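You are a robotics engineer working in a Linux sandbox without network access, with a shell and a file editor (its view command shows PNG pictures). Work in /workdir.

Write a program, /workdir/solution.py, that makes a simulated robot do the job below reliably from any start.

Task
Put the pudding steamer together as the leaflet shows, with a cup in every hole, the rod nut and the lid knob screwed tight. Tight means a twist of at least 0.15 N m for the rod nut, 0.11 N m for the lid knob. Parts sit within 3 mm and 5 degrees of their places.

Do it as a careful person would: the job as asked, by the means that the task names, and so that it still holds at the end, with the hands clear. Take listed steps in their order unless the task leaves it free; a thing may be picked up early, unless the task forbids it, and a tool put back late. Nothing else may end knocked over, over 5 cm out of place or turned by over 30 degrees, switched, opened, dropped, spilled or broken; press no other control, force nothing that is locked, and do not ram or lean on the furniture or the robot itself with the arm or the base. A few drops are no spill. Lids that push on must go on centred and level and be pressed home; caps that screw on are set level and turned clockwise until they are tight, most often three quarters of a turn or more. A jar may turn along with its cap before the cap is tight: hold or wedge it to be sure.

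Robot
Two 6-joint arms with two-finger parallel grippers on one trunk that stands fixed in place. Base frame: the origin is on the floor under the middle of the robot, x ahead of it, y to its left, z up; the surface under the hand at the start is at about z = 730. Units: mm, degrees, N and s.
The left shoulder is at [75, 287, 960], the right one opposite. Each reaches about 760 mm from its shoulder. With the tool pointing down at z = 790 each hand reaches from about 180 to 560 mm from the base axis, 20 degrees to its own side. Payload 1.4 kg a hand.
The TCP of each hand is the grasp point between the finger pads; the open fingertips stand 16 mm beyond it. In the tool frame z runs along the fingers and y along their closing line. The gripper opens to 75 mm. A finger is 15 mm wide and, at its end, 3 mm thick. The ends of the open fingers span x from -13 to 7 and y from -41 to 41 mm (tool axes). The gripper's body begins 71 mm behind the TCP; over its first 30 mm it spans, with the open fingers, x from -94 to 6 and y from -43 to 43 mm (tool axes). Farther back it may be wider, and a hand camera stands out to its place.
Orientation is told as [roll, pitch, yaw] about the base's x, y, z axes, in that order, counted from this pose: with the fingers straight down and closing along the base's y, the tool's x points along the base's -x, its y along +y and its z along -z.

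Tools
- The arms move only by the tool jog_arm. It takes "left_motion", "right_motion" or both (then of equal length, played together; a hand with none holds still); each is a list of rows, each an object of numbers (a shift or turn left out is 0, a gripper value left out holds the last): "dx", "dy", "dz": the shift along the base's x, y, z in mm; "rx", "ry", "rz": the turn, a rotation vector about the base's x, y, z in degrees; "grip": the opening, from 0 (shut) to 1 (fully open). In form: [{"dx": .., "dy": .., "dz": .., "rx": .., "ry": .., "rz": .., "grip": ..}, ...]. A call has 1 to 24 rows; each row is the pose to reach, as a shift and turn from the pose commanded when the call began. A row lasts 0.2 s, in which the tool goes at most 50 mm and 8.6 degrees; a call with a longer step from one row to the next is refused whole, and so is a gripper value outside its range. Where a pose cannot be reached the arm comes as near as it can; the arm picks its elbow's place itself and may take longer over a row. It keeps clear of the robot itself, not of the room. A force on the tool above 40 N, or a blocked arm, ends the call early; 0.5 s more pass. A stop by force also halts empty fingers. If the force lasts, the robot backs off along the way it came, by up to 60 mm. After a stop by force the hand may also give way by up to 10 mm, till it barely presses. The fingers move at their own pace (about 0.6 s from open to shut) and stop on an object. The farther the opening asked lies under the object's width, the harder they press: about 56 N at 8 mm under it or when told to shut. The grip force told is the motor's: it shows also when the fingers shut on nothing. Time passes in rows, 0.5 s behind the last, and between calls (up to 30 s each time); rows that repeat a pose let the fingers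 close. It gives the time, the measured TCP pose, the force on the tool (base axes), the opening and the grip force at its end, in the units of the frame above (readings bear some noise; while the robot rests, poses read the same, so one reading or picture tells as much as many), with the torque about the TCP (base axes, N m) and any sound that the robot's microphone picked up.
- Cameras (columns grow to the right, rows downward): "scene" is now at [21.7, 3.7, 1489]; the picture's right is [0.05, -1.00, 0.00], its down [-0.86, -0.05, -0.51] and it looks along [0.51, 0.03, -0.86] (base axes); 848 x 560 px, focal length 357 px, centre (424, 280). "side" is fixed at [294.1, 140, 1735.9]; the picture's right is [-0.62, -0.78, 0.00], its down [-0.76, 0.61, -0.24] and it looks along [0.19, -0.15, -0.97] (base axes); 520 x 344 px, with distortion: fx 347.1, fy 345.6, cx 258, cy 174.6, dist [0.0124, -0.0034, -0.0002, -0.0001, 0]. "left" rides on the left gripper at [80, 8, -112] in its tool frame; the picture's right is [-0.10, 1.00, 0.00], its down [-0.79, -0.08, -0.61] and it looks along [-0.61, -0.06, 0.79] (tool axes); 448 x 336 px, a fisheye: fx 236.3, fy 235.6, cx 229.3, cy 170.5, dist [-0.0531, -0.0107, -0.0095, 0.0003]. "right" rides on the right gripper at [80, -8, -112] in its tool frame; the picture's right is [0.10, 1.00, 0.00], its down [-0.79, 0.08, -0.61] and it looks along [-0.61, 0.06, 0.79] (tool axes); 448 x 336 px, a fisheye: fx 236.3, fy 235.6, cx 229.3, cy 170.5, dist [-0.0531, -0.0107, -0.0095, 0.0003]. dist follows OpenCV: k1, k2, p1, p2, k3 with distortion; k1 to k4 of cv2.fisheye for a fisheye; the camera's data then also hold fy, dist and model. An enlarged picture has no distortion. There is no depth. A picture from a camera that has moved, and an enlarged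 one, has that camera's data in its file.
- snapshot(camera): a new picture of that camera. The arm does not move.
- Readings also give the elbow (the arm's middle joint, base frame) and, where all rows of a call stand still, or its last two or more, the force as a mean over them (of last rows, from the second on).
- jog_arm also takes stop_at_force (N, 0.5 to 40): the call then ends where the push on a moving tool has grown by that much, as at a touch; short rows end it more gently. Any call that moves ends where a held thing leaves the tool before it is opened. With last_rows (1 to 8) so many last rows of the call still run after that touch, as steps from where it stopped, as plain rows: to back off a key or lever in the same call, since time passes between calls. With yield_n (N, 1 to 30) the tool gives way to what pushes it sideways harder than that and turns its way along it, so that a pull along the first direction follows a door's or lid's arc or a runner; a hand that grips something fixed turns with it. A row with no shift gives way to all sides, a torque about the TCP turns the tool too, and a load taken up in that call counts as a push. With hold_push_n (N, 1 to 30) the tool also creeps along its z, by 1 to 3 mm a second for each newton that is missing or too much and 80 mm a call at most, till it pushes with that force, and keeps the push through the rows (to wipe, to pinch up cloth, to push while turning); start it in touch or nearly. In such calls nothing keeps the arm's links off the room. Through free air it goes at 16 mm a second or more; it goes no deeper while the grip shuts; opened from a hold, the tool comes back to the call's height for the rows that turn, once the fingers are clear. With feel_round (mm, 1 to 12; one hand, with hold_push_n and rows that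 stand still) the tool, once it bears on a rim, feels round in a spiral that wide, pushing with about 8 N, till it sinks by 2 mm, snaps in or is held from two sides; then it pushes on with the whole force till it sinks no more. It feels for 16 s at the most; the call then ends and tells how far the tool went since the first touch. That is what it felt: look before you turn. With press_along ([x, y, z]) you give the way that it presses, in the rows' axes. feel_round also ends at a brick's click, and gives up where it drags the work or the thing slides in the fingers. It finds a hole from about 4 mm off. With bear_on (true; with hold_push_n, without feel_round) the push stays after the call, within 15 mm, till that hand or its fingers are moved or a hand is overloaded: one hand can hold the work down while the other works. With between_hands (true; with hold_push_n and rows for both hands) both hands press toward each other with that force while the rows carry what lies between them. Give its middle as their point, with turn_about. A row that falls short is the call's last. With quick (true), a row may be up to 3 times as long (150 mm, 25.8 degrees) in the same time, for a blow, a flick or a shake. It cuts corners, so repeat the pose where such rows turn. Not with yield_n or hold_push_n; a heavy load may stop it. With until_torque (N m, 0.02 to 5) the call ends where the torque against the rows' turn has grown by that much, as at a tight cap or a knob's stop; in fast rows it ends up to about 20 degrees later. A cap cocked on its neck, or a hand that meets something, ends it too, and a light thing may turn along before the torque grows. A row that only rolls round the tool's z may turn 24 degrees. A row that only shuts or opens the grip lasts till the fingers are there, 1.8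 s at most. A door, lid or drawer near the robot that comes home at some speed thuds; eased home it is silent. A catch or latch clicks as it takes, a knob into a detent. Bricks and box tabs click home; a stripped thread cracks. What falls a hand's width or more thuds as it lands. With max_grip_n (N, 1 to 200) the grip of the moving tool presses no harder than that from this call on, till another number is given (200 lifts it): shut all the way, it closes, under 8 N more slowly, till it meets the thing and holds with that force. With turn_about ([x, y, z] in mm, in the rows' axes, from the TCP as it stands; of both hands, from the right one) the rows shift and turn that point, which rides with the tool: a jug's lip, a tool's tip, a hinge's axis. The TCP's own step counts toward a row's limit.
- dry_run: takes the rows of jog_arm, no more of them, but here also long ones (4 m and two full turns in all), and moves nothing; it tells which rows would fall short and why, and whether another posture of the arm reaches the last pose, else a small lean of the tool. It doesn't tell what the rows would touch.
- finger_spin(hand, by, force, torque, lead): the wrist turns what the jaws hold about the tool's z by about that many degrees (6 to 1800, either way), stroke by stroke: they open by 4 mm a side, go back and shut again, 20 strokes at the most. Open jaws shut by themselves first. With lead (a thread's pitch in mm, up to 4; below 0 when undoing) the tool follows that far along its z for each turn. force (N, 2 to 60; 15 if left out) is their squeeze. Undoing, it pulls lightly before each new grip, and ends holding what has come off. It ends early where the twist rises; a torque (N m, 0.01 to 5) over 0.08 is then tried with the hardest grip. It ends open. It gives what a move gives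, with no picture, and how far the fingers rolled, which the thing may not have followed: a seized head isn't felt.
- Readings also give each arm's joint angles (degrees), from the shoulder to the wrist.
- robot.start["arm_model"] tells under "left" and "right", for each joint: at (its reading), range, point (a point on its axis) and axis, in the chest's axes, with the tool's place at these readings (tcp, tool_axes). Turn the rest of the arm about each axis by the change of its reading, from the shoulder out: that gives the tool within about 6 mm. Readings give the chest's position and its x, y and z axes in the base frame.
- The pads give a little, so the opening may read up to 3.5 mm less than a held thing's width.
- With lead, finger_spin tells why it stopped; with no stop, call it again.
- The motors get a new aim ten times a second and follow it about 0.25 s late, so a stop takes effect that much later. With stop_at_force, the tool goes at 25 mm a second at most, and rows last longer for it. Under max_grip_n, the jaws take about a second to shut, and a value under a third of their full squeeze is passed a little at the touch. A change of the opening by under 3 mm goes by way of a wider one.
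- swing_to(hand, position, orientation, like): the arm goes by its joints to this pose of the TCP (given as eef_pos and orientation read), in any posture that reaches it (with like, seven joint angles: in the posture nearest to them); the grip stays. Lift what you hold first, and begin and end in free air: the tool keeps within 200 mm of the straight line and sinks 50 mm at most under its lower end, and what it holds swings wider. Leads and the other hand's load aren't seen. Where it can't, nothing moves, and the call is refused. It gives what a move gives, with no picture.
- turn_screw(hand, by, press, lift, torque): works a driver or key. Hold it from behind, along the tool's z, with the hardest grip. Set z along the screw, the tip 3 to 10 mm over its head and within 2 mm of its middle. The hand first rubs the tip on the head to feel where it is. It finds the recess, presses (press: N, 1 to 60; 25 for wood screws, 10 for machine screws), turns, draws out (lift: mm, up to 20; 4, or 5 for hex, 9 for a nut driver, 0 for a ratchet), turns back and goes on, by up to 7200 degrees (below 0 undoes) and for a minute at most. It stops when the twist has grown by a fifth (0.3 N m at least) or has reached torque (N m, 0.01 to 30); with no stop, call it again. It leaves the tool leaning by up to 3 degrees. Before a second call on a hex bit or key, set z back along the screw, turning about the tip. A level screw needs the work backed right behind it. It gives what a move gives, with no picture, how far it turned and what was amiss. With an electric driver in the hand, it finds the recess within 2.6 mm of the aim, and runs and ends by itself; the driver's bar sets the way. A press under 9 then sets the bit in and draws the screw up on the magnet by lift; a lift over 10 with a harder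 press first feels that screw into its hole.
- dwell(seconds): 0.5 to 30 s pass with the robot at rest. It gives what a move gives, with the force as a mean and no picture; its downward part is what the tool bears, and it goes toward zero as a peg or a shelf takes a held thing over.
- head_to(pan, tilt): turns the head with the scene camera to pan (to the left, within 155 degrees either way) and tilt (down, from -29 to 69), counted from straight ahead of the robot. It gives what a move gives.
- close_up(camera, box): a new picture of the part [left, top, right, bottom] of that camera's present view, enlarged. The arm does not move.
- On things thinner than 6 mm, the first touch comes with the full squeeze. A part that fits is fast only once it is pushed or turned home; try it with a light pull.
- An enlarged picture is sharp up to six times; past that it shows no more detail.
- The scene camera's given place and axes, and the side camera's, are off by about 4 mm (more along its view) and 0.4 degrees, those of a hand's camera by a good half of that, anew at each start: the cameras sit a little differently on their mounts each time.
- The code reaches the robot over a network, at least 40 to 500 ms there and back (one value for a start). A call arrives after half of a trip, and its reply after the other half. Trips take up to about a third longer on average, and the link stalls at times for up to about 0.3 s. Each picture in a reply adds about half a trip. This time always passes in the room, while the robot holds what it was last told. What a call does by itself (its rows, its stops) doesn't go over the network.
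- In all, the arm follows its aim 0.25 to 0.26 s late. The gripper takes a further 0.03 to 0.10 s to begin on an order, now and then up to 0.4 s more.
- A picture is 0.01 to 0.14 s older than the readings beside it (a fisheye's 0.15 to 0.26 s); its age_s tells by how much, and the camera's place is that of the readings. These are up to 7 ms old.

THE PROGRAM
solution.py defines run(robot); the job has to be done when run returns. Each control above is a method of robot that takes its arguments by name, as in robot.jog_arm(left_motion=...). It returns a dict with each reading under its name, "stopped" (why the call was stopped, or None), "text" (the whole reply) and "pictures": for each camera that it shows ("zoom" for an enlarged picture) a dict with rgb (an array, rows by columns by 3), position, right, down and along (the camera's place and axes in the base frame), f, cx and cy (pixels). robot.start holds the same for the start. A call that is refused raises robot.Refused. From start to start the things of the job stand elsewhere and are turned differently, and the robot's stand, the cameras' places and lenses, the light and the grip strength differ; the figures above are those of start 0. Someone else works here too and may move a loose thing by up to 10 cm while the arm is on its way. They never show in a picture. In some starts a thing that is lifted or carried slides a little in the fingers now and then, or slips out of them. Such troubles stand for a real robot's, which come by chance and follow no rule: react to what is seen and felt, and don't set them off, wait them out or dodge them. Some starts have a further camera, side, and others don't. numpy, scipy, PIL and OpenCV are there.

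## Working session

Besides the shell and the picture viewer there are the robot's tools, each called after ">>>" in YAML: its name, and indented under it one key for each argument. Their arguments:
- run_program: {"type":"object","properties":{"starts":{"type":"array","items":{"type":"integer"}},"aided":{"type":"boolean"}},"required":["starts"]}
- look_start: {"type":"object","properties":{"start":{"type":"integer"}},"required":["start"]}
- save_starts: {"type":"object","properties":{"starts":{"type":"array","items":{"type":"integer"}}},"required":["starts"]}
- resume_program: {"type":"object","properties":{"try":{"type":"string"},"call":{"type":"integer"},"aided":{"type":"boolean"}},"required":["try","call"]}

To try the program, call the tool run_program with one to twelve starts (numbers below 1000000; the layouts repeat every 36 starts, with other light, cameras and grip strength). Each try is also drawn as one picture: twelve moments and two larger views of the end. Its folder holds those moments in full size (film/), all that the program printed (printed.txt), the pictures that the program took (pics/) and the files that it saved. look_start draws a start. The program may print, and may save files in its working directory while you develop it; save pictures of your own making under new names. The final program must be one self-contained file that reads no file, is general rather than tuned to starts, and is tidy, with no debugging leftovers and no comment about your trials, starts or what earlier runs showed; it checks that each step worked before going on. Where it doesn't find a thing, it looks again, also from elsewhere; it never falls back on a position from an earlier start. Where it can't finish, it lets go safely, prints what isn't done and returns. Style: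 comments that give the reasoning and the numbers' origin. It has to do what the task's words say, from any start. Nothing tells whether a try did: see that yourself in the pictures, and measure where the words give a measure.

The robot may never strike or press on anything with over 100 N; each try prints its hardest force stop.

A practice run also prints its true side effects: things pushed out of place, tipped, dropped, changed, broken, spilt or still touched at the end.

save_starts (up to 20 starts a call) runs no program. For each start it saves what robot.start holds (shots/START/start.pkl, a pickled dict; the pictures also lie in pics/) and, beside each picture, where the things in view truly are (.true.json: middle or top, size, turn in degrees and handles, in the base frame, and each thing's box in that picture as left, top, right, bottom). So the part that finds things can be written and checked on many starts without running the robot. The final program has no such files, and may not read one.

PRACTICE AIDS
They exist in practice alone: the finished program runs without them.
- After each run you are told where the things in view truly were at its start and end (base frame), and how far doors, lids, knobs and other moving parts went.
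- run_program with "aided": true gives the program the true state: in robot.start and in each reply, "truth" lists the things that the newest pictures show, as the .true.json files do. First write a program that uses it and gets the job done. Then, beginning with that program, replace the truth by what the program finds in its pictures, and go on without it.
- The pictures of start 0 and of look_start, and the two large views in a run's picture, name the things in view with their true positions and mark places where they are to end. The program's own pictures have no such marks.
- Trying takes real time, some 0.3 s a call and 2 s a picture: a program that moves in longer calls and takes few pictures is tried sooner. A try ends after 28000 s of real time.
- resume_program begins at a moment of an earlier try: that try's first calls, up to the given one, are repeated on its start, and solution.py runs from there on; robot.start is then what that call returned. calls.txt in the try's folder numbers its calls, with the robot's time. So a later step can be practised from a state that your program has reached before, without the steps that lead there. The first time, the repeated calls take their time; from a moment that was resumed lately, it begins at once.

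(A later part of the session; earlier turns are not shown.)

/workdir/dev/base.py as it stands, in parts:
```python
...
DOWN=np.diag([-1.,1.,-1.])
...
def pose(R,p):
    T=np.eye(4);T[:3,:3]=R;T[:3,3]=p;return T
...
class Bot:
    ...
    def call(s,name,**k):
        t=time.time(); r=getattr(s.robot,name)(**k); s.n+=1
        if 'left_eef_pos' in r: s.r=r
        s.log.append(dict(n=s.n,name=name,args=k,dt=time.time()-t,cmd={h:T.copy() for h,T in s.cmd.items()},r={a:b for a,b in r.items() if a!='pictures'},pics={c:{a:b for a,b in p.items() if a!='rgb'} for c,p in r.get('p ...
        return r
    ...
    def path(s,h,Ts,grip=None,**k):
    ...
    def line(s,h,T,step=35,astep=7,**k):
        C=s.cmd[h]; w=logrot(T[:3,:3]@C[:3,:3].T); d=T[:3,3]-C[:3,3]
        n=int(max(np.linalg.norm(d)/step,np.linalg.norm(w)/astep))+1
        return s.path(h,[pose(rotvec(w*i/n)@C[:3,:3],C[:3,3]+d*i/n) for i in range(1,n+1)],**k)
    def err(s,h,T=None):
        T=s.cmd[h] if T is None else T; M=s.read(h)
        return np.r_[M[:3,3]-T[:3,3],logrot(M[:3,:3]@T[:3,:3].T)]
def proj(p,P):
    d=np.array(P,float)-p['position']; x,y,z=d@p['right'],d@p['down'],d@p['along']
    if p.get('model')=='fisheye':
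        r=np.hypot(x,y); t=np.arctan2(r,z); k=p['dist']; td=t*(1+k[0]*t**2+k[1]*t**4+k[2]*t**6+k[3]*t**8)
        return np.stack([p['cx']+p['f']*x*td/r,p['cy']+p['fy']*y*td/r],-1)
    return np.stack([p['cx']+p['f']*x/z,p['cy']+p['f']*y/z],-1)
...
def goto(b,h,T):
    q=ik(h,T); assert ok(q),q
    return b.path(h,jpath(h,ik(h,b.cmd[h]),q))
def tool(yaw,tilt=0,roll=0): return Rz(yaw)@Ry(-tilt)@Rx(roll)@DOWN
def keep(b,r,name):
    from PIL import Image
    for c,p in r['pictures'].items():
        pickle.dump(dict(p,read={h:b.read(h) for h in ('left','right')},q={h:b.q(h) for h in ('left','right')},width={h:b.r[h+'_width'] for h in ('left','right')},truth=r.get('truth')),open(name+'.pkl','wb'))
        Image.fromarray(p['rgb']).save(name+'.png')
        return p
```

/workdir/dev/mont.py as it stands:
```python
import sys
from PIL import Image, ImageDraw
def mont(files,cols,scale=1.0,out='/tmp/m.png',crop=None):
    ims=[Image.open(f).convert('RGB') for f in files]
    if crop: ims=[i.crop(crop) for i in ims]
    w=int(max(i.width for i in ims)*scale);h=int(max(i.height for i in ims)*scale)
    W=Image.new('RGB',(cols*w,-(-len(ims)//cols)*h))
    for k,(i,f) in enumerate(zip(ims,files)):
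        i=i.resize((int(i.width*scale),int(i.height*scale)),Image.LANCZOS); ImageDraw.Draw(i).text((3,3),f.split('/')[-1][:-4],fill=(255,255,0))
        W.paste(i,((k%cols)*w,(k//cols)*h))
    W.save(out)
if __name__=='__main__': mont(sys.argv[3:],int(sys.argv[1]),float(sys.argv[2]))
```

View /workdir/start0/pics/000_scene.png

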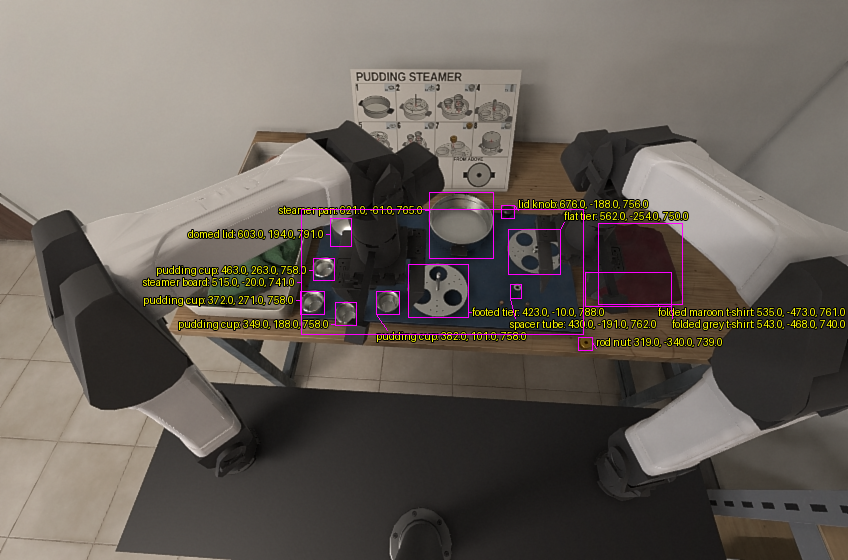

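```bash
cd /workdir; ls runs/003_start0/pics runs/007_start6 runs/008_start6 shots/0 shots/0/pics; ls runs/004_start6 | head -100 | tr '\n' ' '; cat shots/0/pics/*scene.true.json | head -c 3000
```

```text
runs/003_start0/pics:
000_left.json
000_left.png
000_right.json
000_right.png
000_scene.json
000_scene.png
000_side.json
000_side.png
005_scene.json
005_scene.png
006_zoom.json
006_zoom.png
007_zoom.json
007_zoom.png
008_zoom.json
008_zoom.png
009_zoom.json
009_zoom.png
010_zoom.json
010_zoom.png
011_zoom.json
011_zoom.png
012_zoom.json
012_zoom.png
013_zoom.json
013_zoom.png
017_right.json
017_right.png
018_zoom.json
018_zoom.png
019_zoom.json
019_zoom.png
020_zoom.json
020_zoom.png

runs/007_start6:
calls.txt
cup.pkl
cup.png
cupz.pkl
cupz.png
film
film.png
fing0.1.pkl
fing0.1.png
fing0.1z.pkl
fing0.1z.png
fing0.5.pkl
fing0.5.png
fing0.5z.pkl
fing0.5z.png
fing0.pkl
fing0.png
fing0z.pkl
fing0z.png
fing1.pkl
fing1.png
fing1z.pkl
fing1z.png
flat.pkl
flat.png
flatz.pkl
flatz.png
flatz0.pkl
flatz0.png
foot.pkl
foot.png
footz.pkl
footz.png
footz0.pkl
footz0.png
grip0.pkl
grip0.png
grip1.pkl
grip1.png
grip2.pkl
grip2.png
knob.pkl
knob.png
knobz.pkl
knobz.png
lid.pkl
lid.png
lidz.pkl
lidz.png
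lidz0.pkl
lidz0.png
log.pkl
nut.pkl
nut.png
nutz.pkl
nutz.png
pan.pkl
pan.png
panz.pkl
panz.png
pics
printed.txt
scene.pkl
scene.png
solution.py
tube.pkl
tube.png
tubez.pkl
tubez.png

runs/008_start6:
calls.txt
film
film.png
fleft.pkl
fleft.png
fleft0.3.pkl
fleft0.3.png
fleft0.6.pkl
fleft0.6.png
fleft0.pkl
fleft0.png
fleft1.pkl
fleft1.png
fright.pkl
fright.png
fright0.3.pkl
fright0.3.png
fright0.6.pkl
fright0.6.png
fright0.pkl
fright0.png
fright1.pkl
fright1.png
log.pkl
pics
printed.txt
s0.pkl
s0.png
s0z0.pkl
s0z0.png
s0z1.pkl
s0z1.png
s1.pkl
s1.png
s1z0.pkl
s1z0.png
s1z1.pkl
s1z1.png
s2.pkl
s2.png
s2z0.pkl
s2z0.png
s2z1.pkl
s2z1.png
s3.pkl
s3.png
s3z0.pkl
s3z0.png
s3z1.pkl
s3z1.png
solution.py

shots/0:
pics
start.pkl

shots/0/pics:
000_left.json
000_left.png
000_left.true.json
000_right.json
000_right.png
000_right.true.json
000_scene.json
000_scene.png
000_scene.true.json
000_side.json
000_side.png
000_side.true.json
calls.txt film film.png left00.pkl left00.png left01.pkl left01.png left01z.pkl left01z.png left02.pkl left02.png left02z.pkl left02z.png left03.pkl left03.png left04.pkl left04.png left04z.pkl left04z.png left05.pkl left05.png left06.pkl left06.png left06z.pkl left06z.png left07.pkl left07.png left08.pkl left08.png left09.pkl left09.png left09z.pkl left09z.png left10.pkl left10.png left10z.pkl left10z.png left11.pkl left11.png left11z.pkl left11z.png left12.pkl left12.png left12z.pkl left12z.png left13.pkl left13.png left14.pkl left14.png left14z.pkl left14z.png left15.pkl left15.png left15z.pkl left15z.png left16.pkl left16.png left16z.pkl left16z.png left17.pkl left17.png left18.pkl left18.png left18z.pkl left18z.png left19.pkl left19.png left19z.pkl left19z.png left20.pkl left20.png left21.pkl left21.png left21z.pkl left21z.png left22.pkl left22.png left22z.pkl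 left22z.png left23.pkl left23.png left23z.pkl left23z.png left24.pkl left24.png left24z.pkl left24z.png left25.pkl left25.png left25z.pkl left25z.png left26.pkl left26.png left26z.pkl left26z.png left27.pkl left27.png left28.pkl left28.png left28z.pkl {"time_s": 0.0, "things": [{"name": "steamer pan", "centre": [621.0, -61.0, 765.0], "size": [210.0, 162.0, 46.0], "yaw": 178.0, "tilt": 0, "foot_top_z": [742.0, 788.0], "box": [429, 192, 493, 258]}, {"name": "footed tier", "centre": [423.0, -10.0, 788.0], "size": [138.0, 138.0, 93.0], "yaw": -90.0, "tilt": 0, "foot_top_z": [742.0, 835.0], "box": [408, 264, 468, 317]}, {"name": "spacer tube", "centre": [430.0, -191.0, 762.0], "size": [16.0, 16.0, 40.0], "yaw": -92.0, "tilt": 0, "foot_top_z": [742.0, 782.0], "box": [510, 284, 521, 298]}, {"name": "flat tier", "centre": [562.0, -254.0, 750.0], "size": [138.0, 138.0, 16.0], "yaw": -173.0, "tilt": 0, "foot_top_z": [742.0, 758.0], "box": [508, 229, 560, 274]}, {"name": "pudding cup", "centre": [372.0, 271.0, 758.0], "size": [51.0, 48.0, 32.0], "yaw": -7.0, "tilt": 0, "foot_top_z": [742.0, 774.0], "box": [300, 291, 324, 314]}, {"name": "pudding cup", "centre": [349.0, 188.0, 758.0], "size": [51.0, 48.0, 32.0], "yaw": 81.0, "tilt": 0, "foot_top_z": [742.0, 774.0], "box": [335, 302, 356, 325]}, {"name": "pudding cup", "centre": [382.0, 101.0, 758.0], "size": [51.0, 48.0, 32.0], "yaw": 90.0, "tilt": 0, "foot_top_z": [742.0, 774.0], "box": [376, 291, 399, 314]}, {"name": "pudding cup", "centre": [463.0, 263.0, 758.0], "size": [51.0, 48.0, 32.0], "yaw": 90.0, "tilt": 0, "foot_top_z": [742.0, 774.0], "box": [313, 258, 334, 280]}, {"name": "pudding cup", "centre": [463.0, 182.0, 758.0], "size": [51.0, 48.0, 32.0], "yaw": 90.0, "tilt": 0, "foot_top_z": [742.0, 774.0]}, {"name": "pudding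 cup", "centre": [463.0, 101.0, 758.0], "size": [51.0, 48.0, 32.0], "yaw": 90.0, "tilt": 0, "foot_top_z": [742.0, 774.0]}, {"name": "domed lid", "centre": [603.0, 194.0, 791.0], "size": [153.0, 153.0, 98.0], "yaw": -103.0, "tilt": 0, "foot_top_z": [742.0, 840.0], "box": [330, 218, 351, 246]}, {"name": "rod nut", "centre": [319.0, -340.0, 739.0], "size": [25.0, 24.0, 18.0], "yaw": 82.0, "tilt": 0, "foot_top_z": [730.0, 748.0], "box": [578, 337, 592, 350]}, {"name": "lid knob", "centre": [676.0, -188.0, 756.0], "size": [32.0, 32.0, 28.0], "yaw": -136.0, "tilt": 0, "foot_top_z": [742.0, 769.0], "box": [501, 205, 514, 218]}, {"name": "steamer board", "centre": [515.0, -20.0, 741.0], "size": [640.0, 340.0, 22.0], "yaw": -90.0, "tilt": 0, "foot_top_z": [730.0, 752.0], "box": [301, 209, 583, 334]}, {"name": "folded maroon t-shirt", "centre": [535.0, -473.0, 761.0], "size": [215.0, 244.0, 21.0], "yaw": -89.0, "tilt": 0, "foot_top_z": [751.0, 771.0], "box": [598, 223, 682, 304]}, {"name": "folded grey t-shirt", "centre": [543.0, -468.0, 740.0], "size": [215.0, 244.0, 21.0], "yaw": -91.0, "tilt": 0, "foot_top_z": [728.0, 752.0], "box": [585, 272, 671, 306]}]}
```

```bash
cd /workdir; rm -f /tmp/m*.png; python3 dev/mont.py 2 0.95 runs/003_start0/pics/00[6-9]_zoom.png; cp /tmp/m.png /tmp/m1.png; python3 dev/mont.py 4 0.9 runs/007_start6/{tubez,nutz,flatz0,panz,footz0,knobz,lidz0,cupz,flatz,footz,lidz,grip1}.png; cp /tmp/m.png /tmp/m2.png; ls /tmp/m*.png
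```

```text
/tmp/m.png
/tmp/m1.png
/tmp/m2.png
```

View /tmp/m1.png

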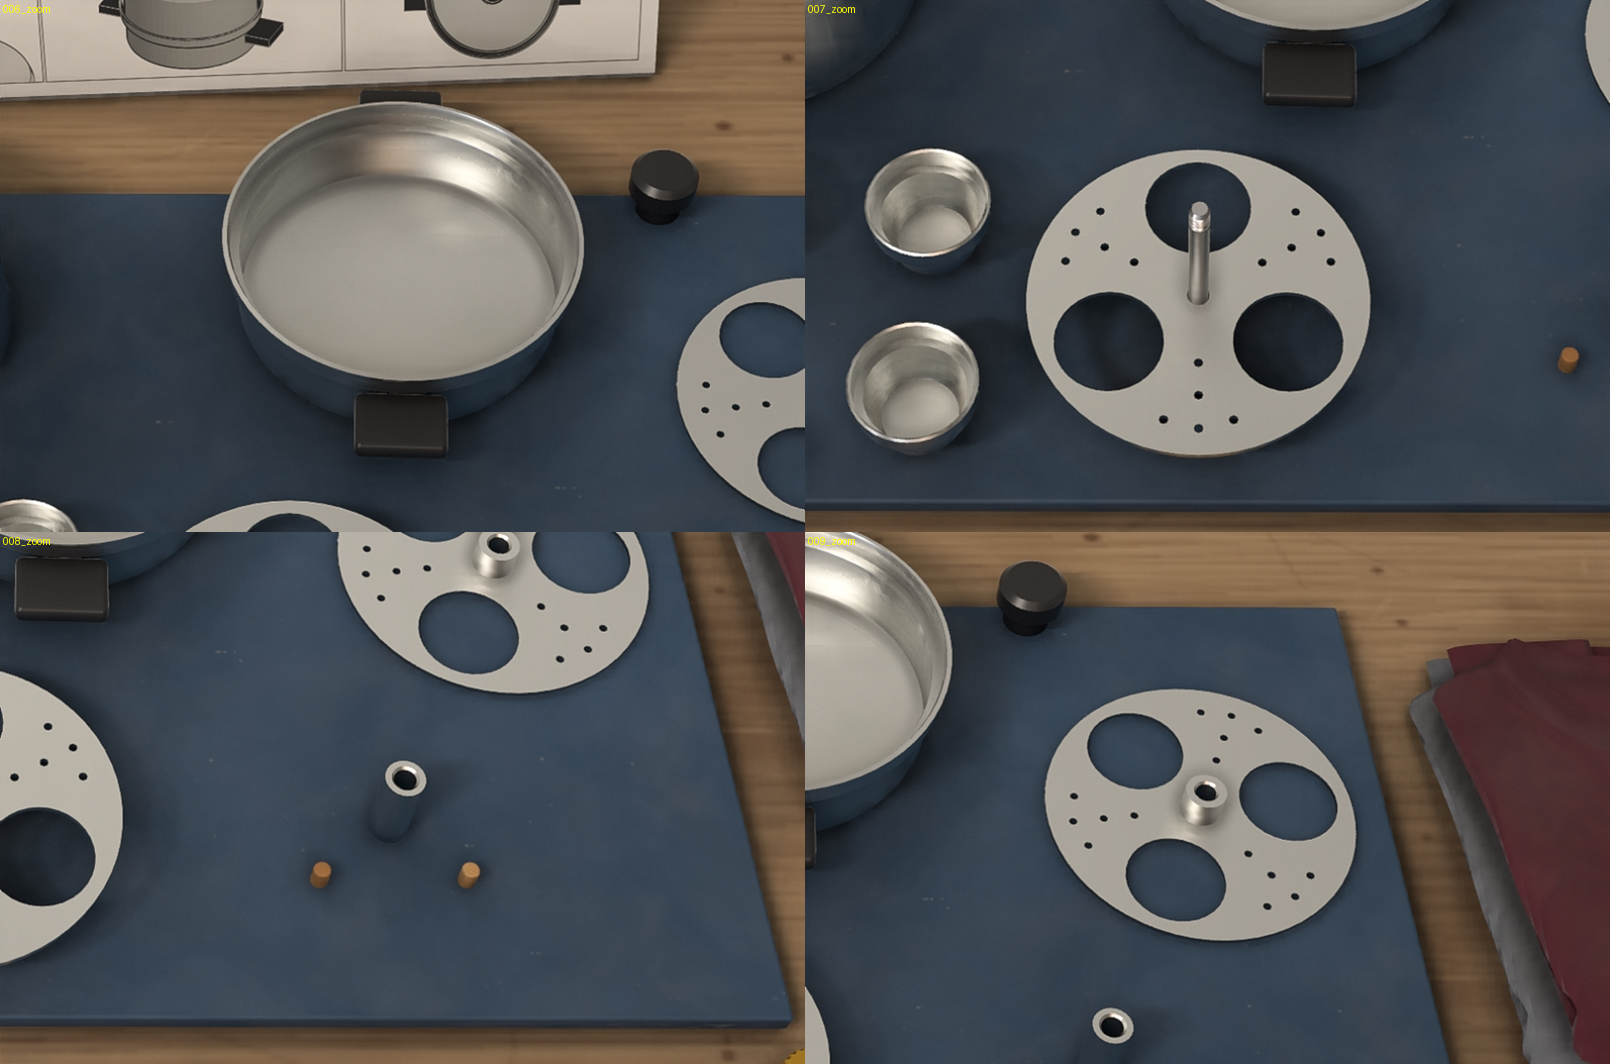

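View /tmp/m2.png

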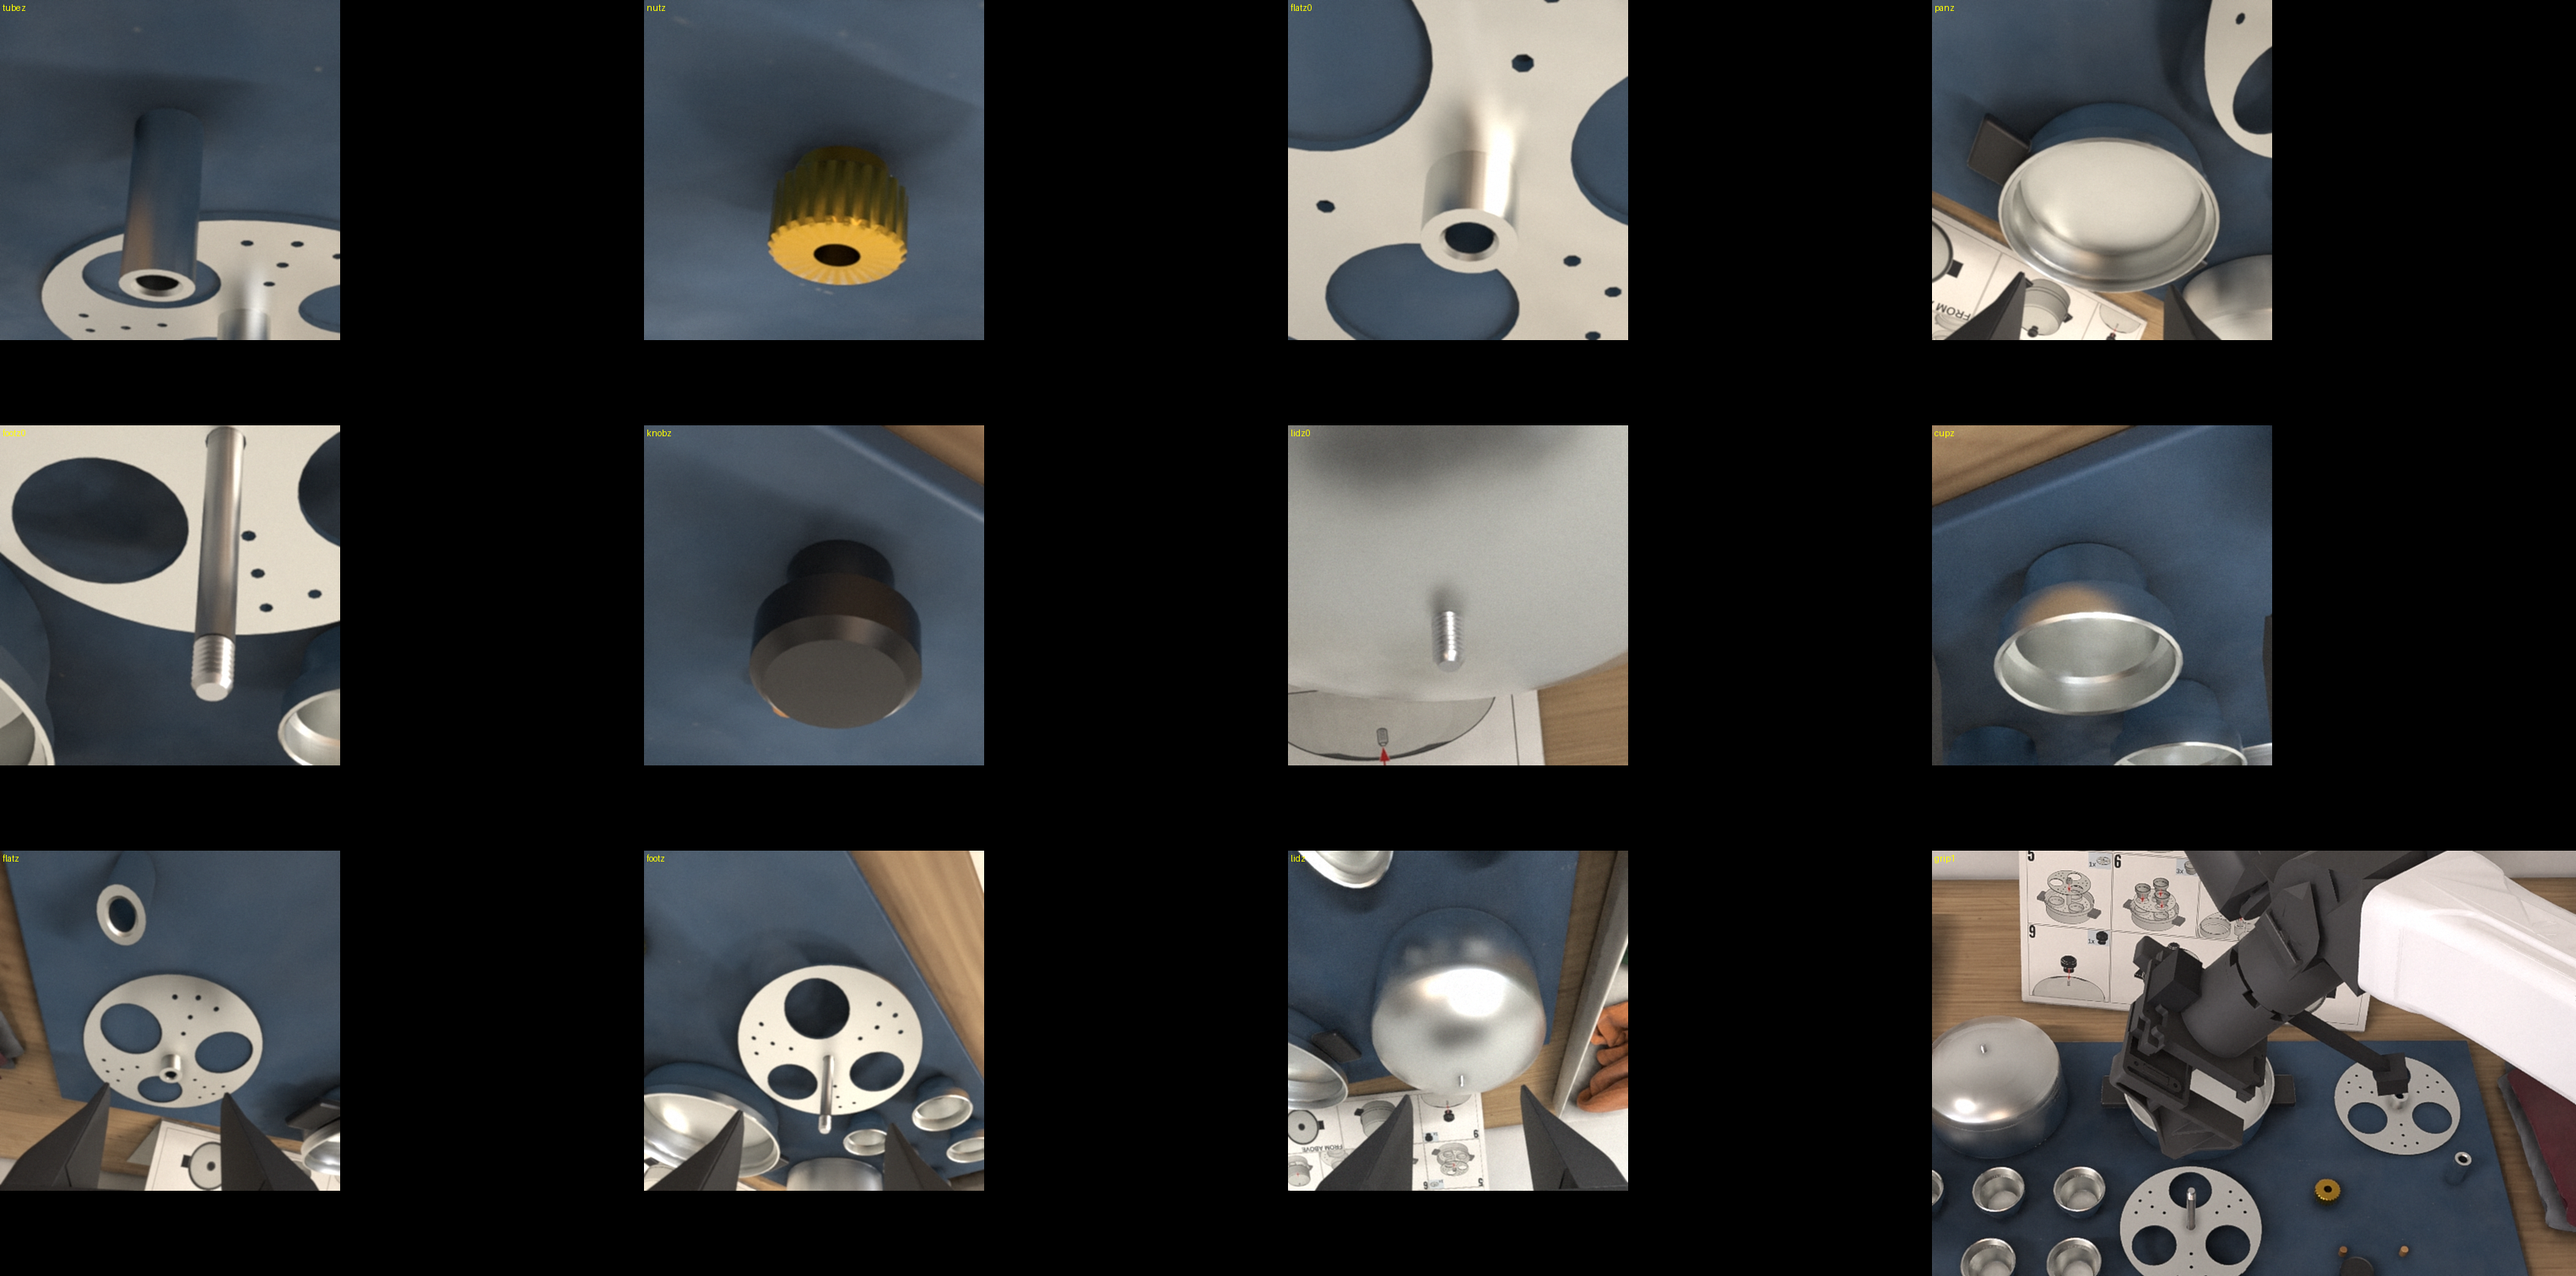

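```bash
cd /workdir; cat > solution.py <<'EOF'
import sys; sys.path.insert(0,'/workdir/dev')
from base import *
def run(robot):
    b=Bot(robot)
    for h,s in (('left',1),('right',-1)): goto(b,h,pose(DOWN,[230,430*s,1000]))
    b.call('head_to',pan=0,tilt=55)
    r=b.call('snapshot',camera='scene'); p=keep(b,r,'scene'); truth=r['truth']
    uv=proj(p,[[x,y,z] for x in (200,760) for y in (-520,480) for z in (730,800)]); lo=uv.min(0); hi=uv.max(0)
    c=(lo+hi)/2
    for k,(i,j) in enumerate([(-1,-1),(0,-1),(-1,0),(0,0)]):
        x0=int(c[0]+i*280); y0=int(c[1]+j*185*0.7)
        keep(b,b.call('close_up',camera='scene',box=[x0,y0,x0+280,y0+185]),f'tile{k}')
    n=0
    for t in truth:
        if t['name'].startswith('folded') or 'board' in t['name']: continue
        if t['name']=='pudding cup' and t['tilt']==0 and n>=1 and t['foot_top_z'][0]>740: continue
        if t['name']=='pudding cup': n+=1
        u,v=proj(p,t['centre']); keep(b,b.call('close_up',camera='scene',box=[int(u)-70,int(v)-46,int(u)+70,int(v)+46]),'z_'+t['name'].split()[0 if 'tier' in t['name'] else -1]+(str(n) if 'cup' in t['name'] else ''))
    pan=[t for t in truth if t['name']=='steamer pan'][0]['centre']
    if abs(pan[0]-621)<2 and abs(pan[1]+61)<2:
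        c=np.array([621-35,-61+35,770.]); yaw=np.degrees(np.arctan2(c[1]-300,c[0]-60)); R=tool(yaw,35)
        b.path('left',[b.cmd['left']]*3,grip=0.2)
        goto(b,'left',pose(R,c+[0,0,80])); b.line('left',pose(R,c+[0,0,5]),step=10)
        b.line('left',pose(R,c+[-15,95,5]),step=8); print(b.err('left'),b.r['left_force'])
        b.line('left',pose(R,c+[0,75,90]),step=10)
        goto(b,'left',pose(DOWN,[230,430,1000])); b.call('snapshot',camera='scene')
EOF
```

```text
(no output)
```

>>> run_program:
  starts: [0]
  aided: true

```text
start 0: the program ran to its end; ended at 36 s after 24 calls; force stops 0; side effects: none; picture: runs/009_start0/film.png
truly, at the start (base frame, mm): steamer pan middle [621.0, -61.0, 765.0], turned 178.0 degrees; footed tier middle [423.0, -10.0, 788.0], turned -90.0 degrees; spacer tube middle [430.0, -191.0, 762.0], turned -92.0 degrees; flat tier middle [562.0, -254.0, 750.0], turned -173.0 degrees; pudding cup middle [372.0, 271.0, 758.0], turned -7.0 degrees; pudding cup middle [349.0, 188.0, 758.0], turned 81.0 degrees; pudding cup middle [382.0, 101.0, 758.0], turned 90.0 degrees; pudding cup middle [463.0, 263.0, 758.0], turned 90.0 degrees; pudding cup middle [463.0, 182.0, 758.0], turned 90.0 degrees; pudding cup middle [463.0, 101.0, 758.0], turned 90.0 degrees; domed lid middle [603.0, 194.0, 791.0], turned -103.0 degrees; rod nut middle [319.0, -340.0, 739.0], turned 82.0 degrees; lid knob middle [676.0, -188.0, 756.0], turned -136.0 degrees; steamer board middle [515.0, -20.0, 741.0], turned -90.0 degrees; folded maroon t-shirt middle [535.0, -473.0, 761.0], turned -89.0 degrees; folded grey t-shirt middle [543.0, -468.0, 740.0], turned -91.0 degrees
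truly, at the end (base frame, mm): steamer pan middle [593.0, 12.0, 765.0], turned 165.0 degrees; footed tier middle [423.0, -10.0, 788.0], turned -90.0 degrees; spacer tube middle [430.0, -191.0, 762.0], turned -92.0 degrees; flat tier middle [562.0, -254.0, 750.0], turned -173.0 degrees; pudding cup middle [372.0, 271.0, 758.0], turned -7.0 degrees; pudding cup middle [349.0, 188.0, 758.0], turned 82.0 degrees; pudding cup middle [382.0, 101.0, 758.0], turned 90.0 degrees; pudding cup middle [463.0, 263.0, 758.0], turned 90.0 degrees; pudding cup middle [463.0, 182.0, 758.0], turned 90.0 degrees; pudding cup middle [463.0, 101.0, 758.0], turned 90.0 degrees; domed lid middle [603.0, 194.0, 791.0], turned -103.0 degrees; rod nut middle [319.0, -340.0, 739.0], turned 82.0 degrees; lid knob middle [676.0, -188.0, 756.0], turned -136.0 degrees; green t-shirt middle [486.0, 440.0, 760.0], its own corners (two of the hem, then the upper outer ends) [[507.0, 485.0, 736.0], [473.0, 433.0, 761.0], [575.0, 529.0, 736.0], [403.0, 470.0, 735.0]], the middle of its top edge [583.0, 360.0, 737.0], 20% lying open; folded maroon t-shirt middle [535.0, -473.0, 761.0], turned -89.0 degrees; folded grey t-shirt middle [543.0, -468.0, 740.0], turned -91.0 degrees
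[ 1.6  -4.2  -0.3  -0.3  -0.17  0.07] [1.8, -1.0, -1.0]
```

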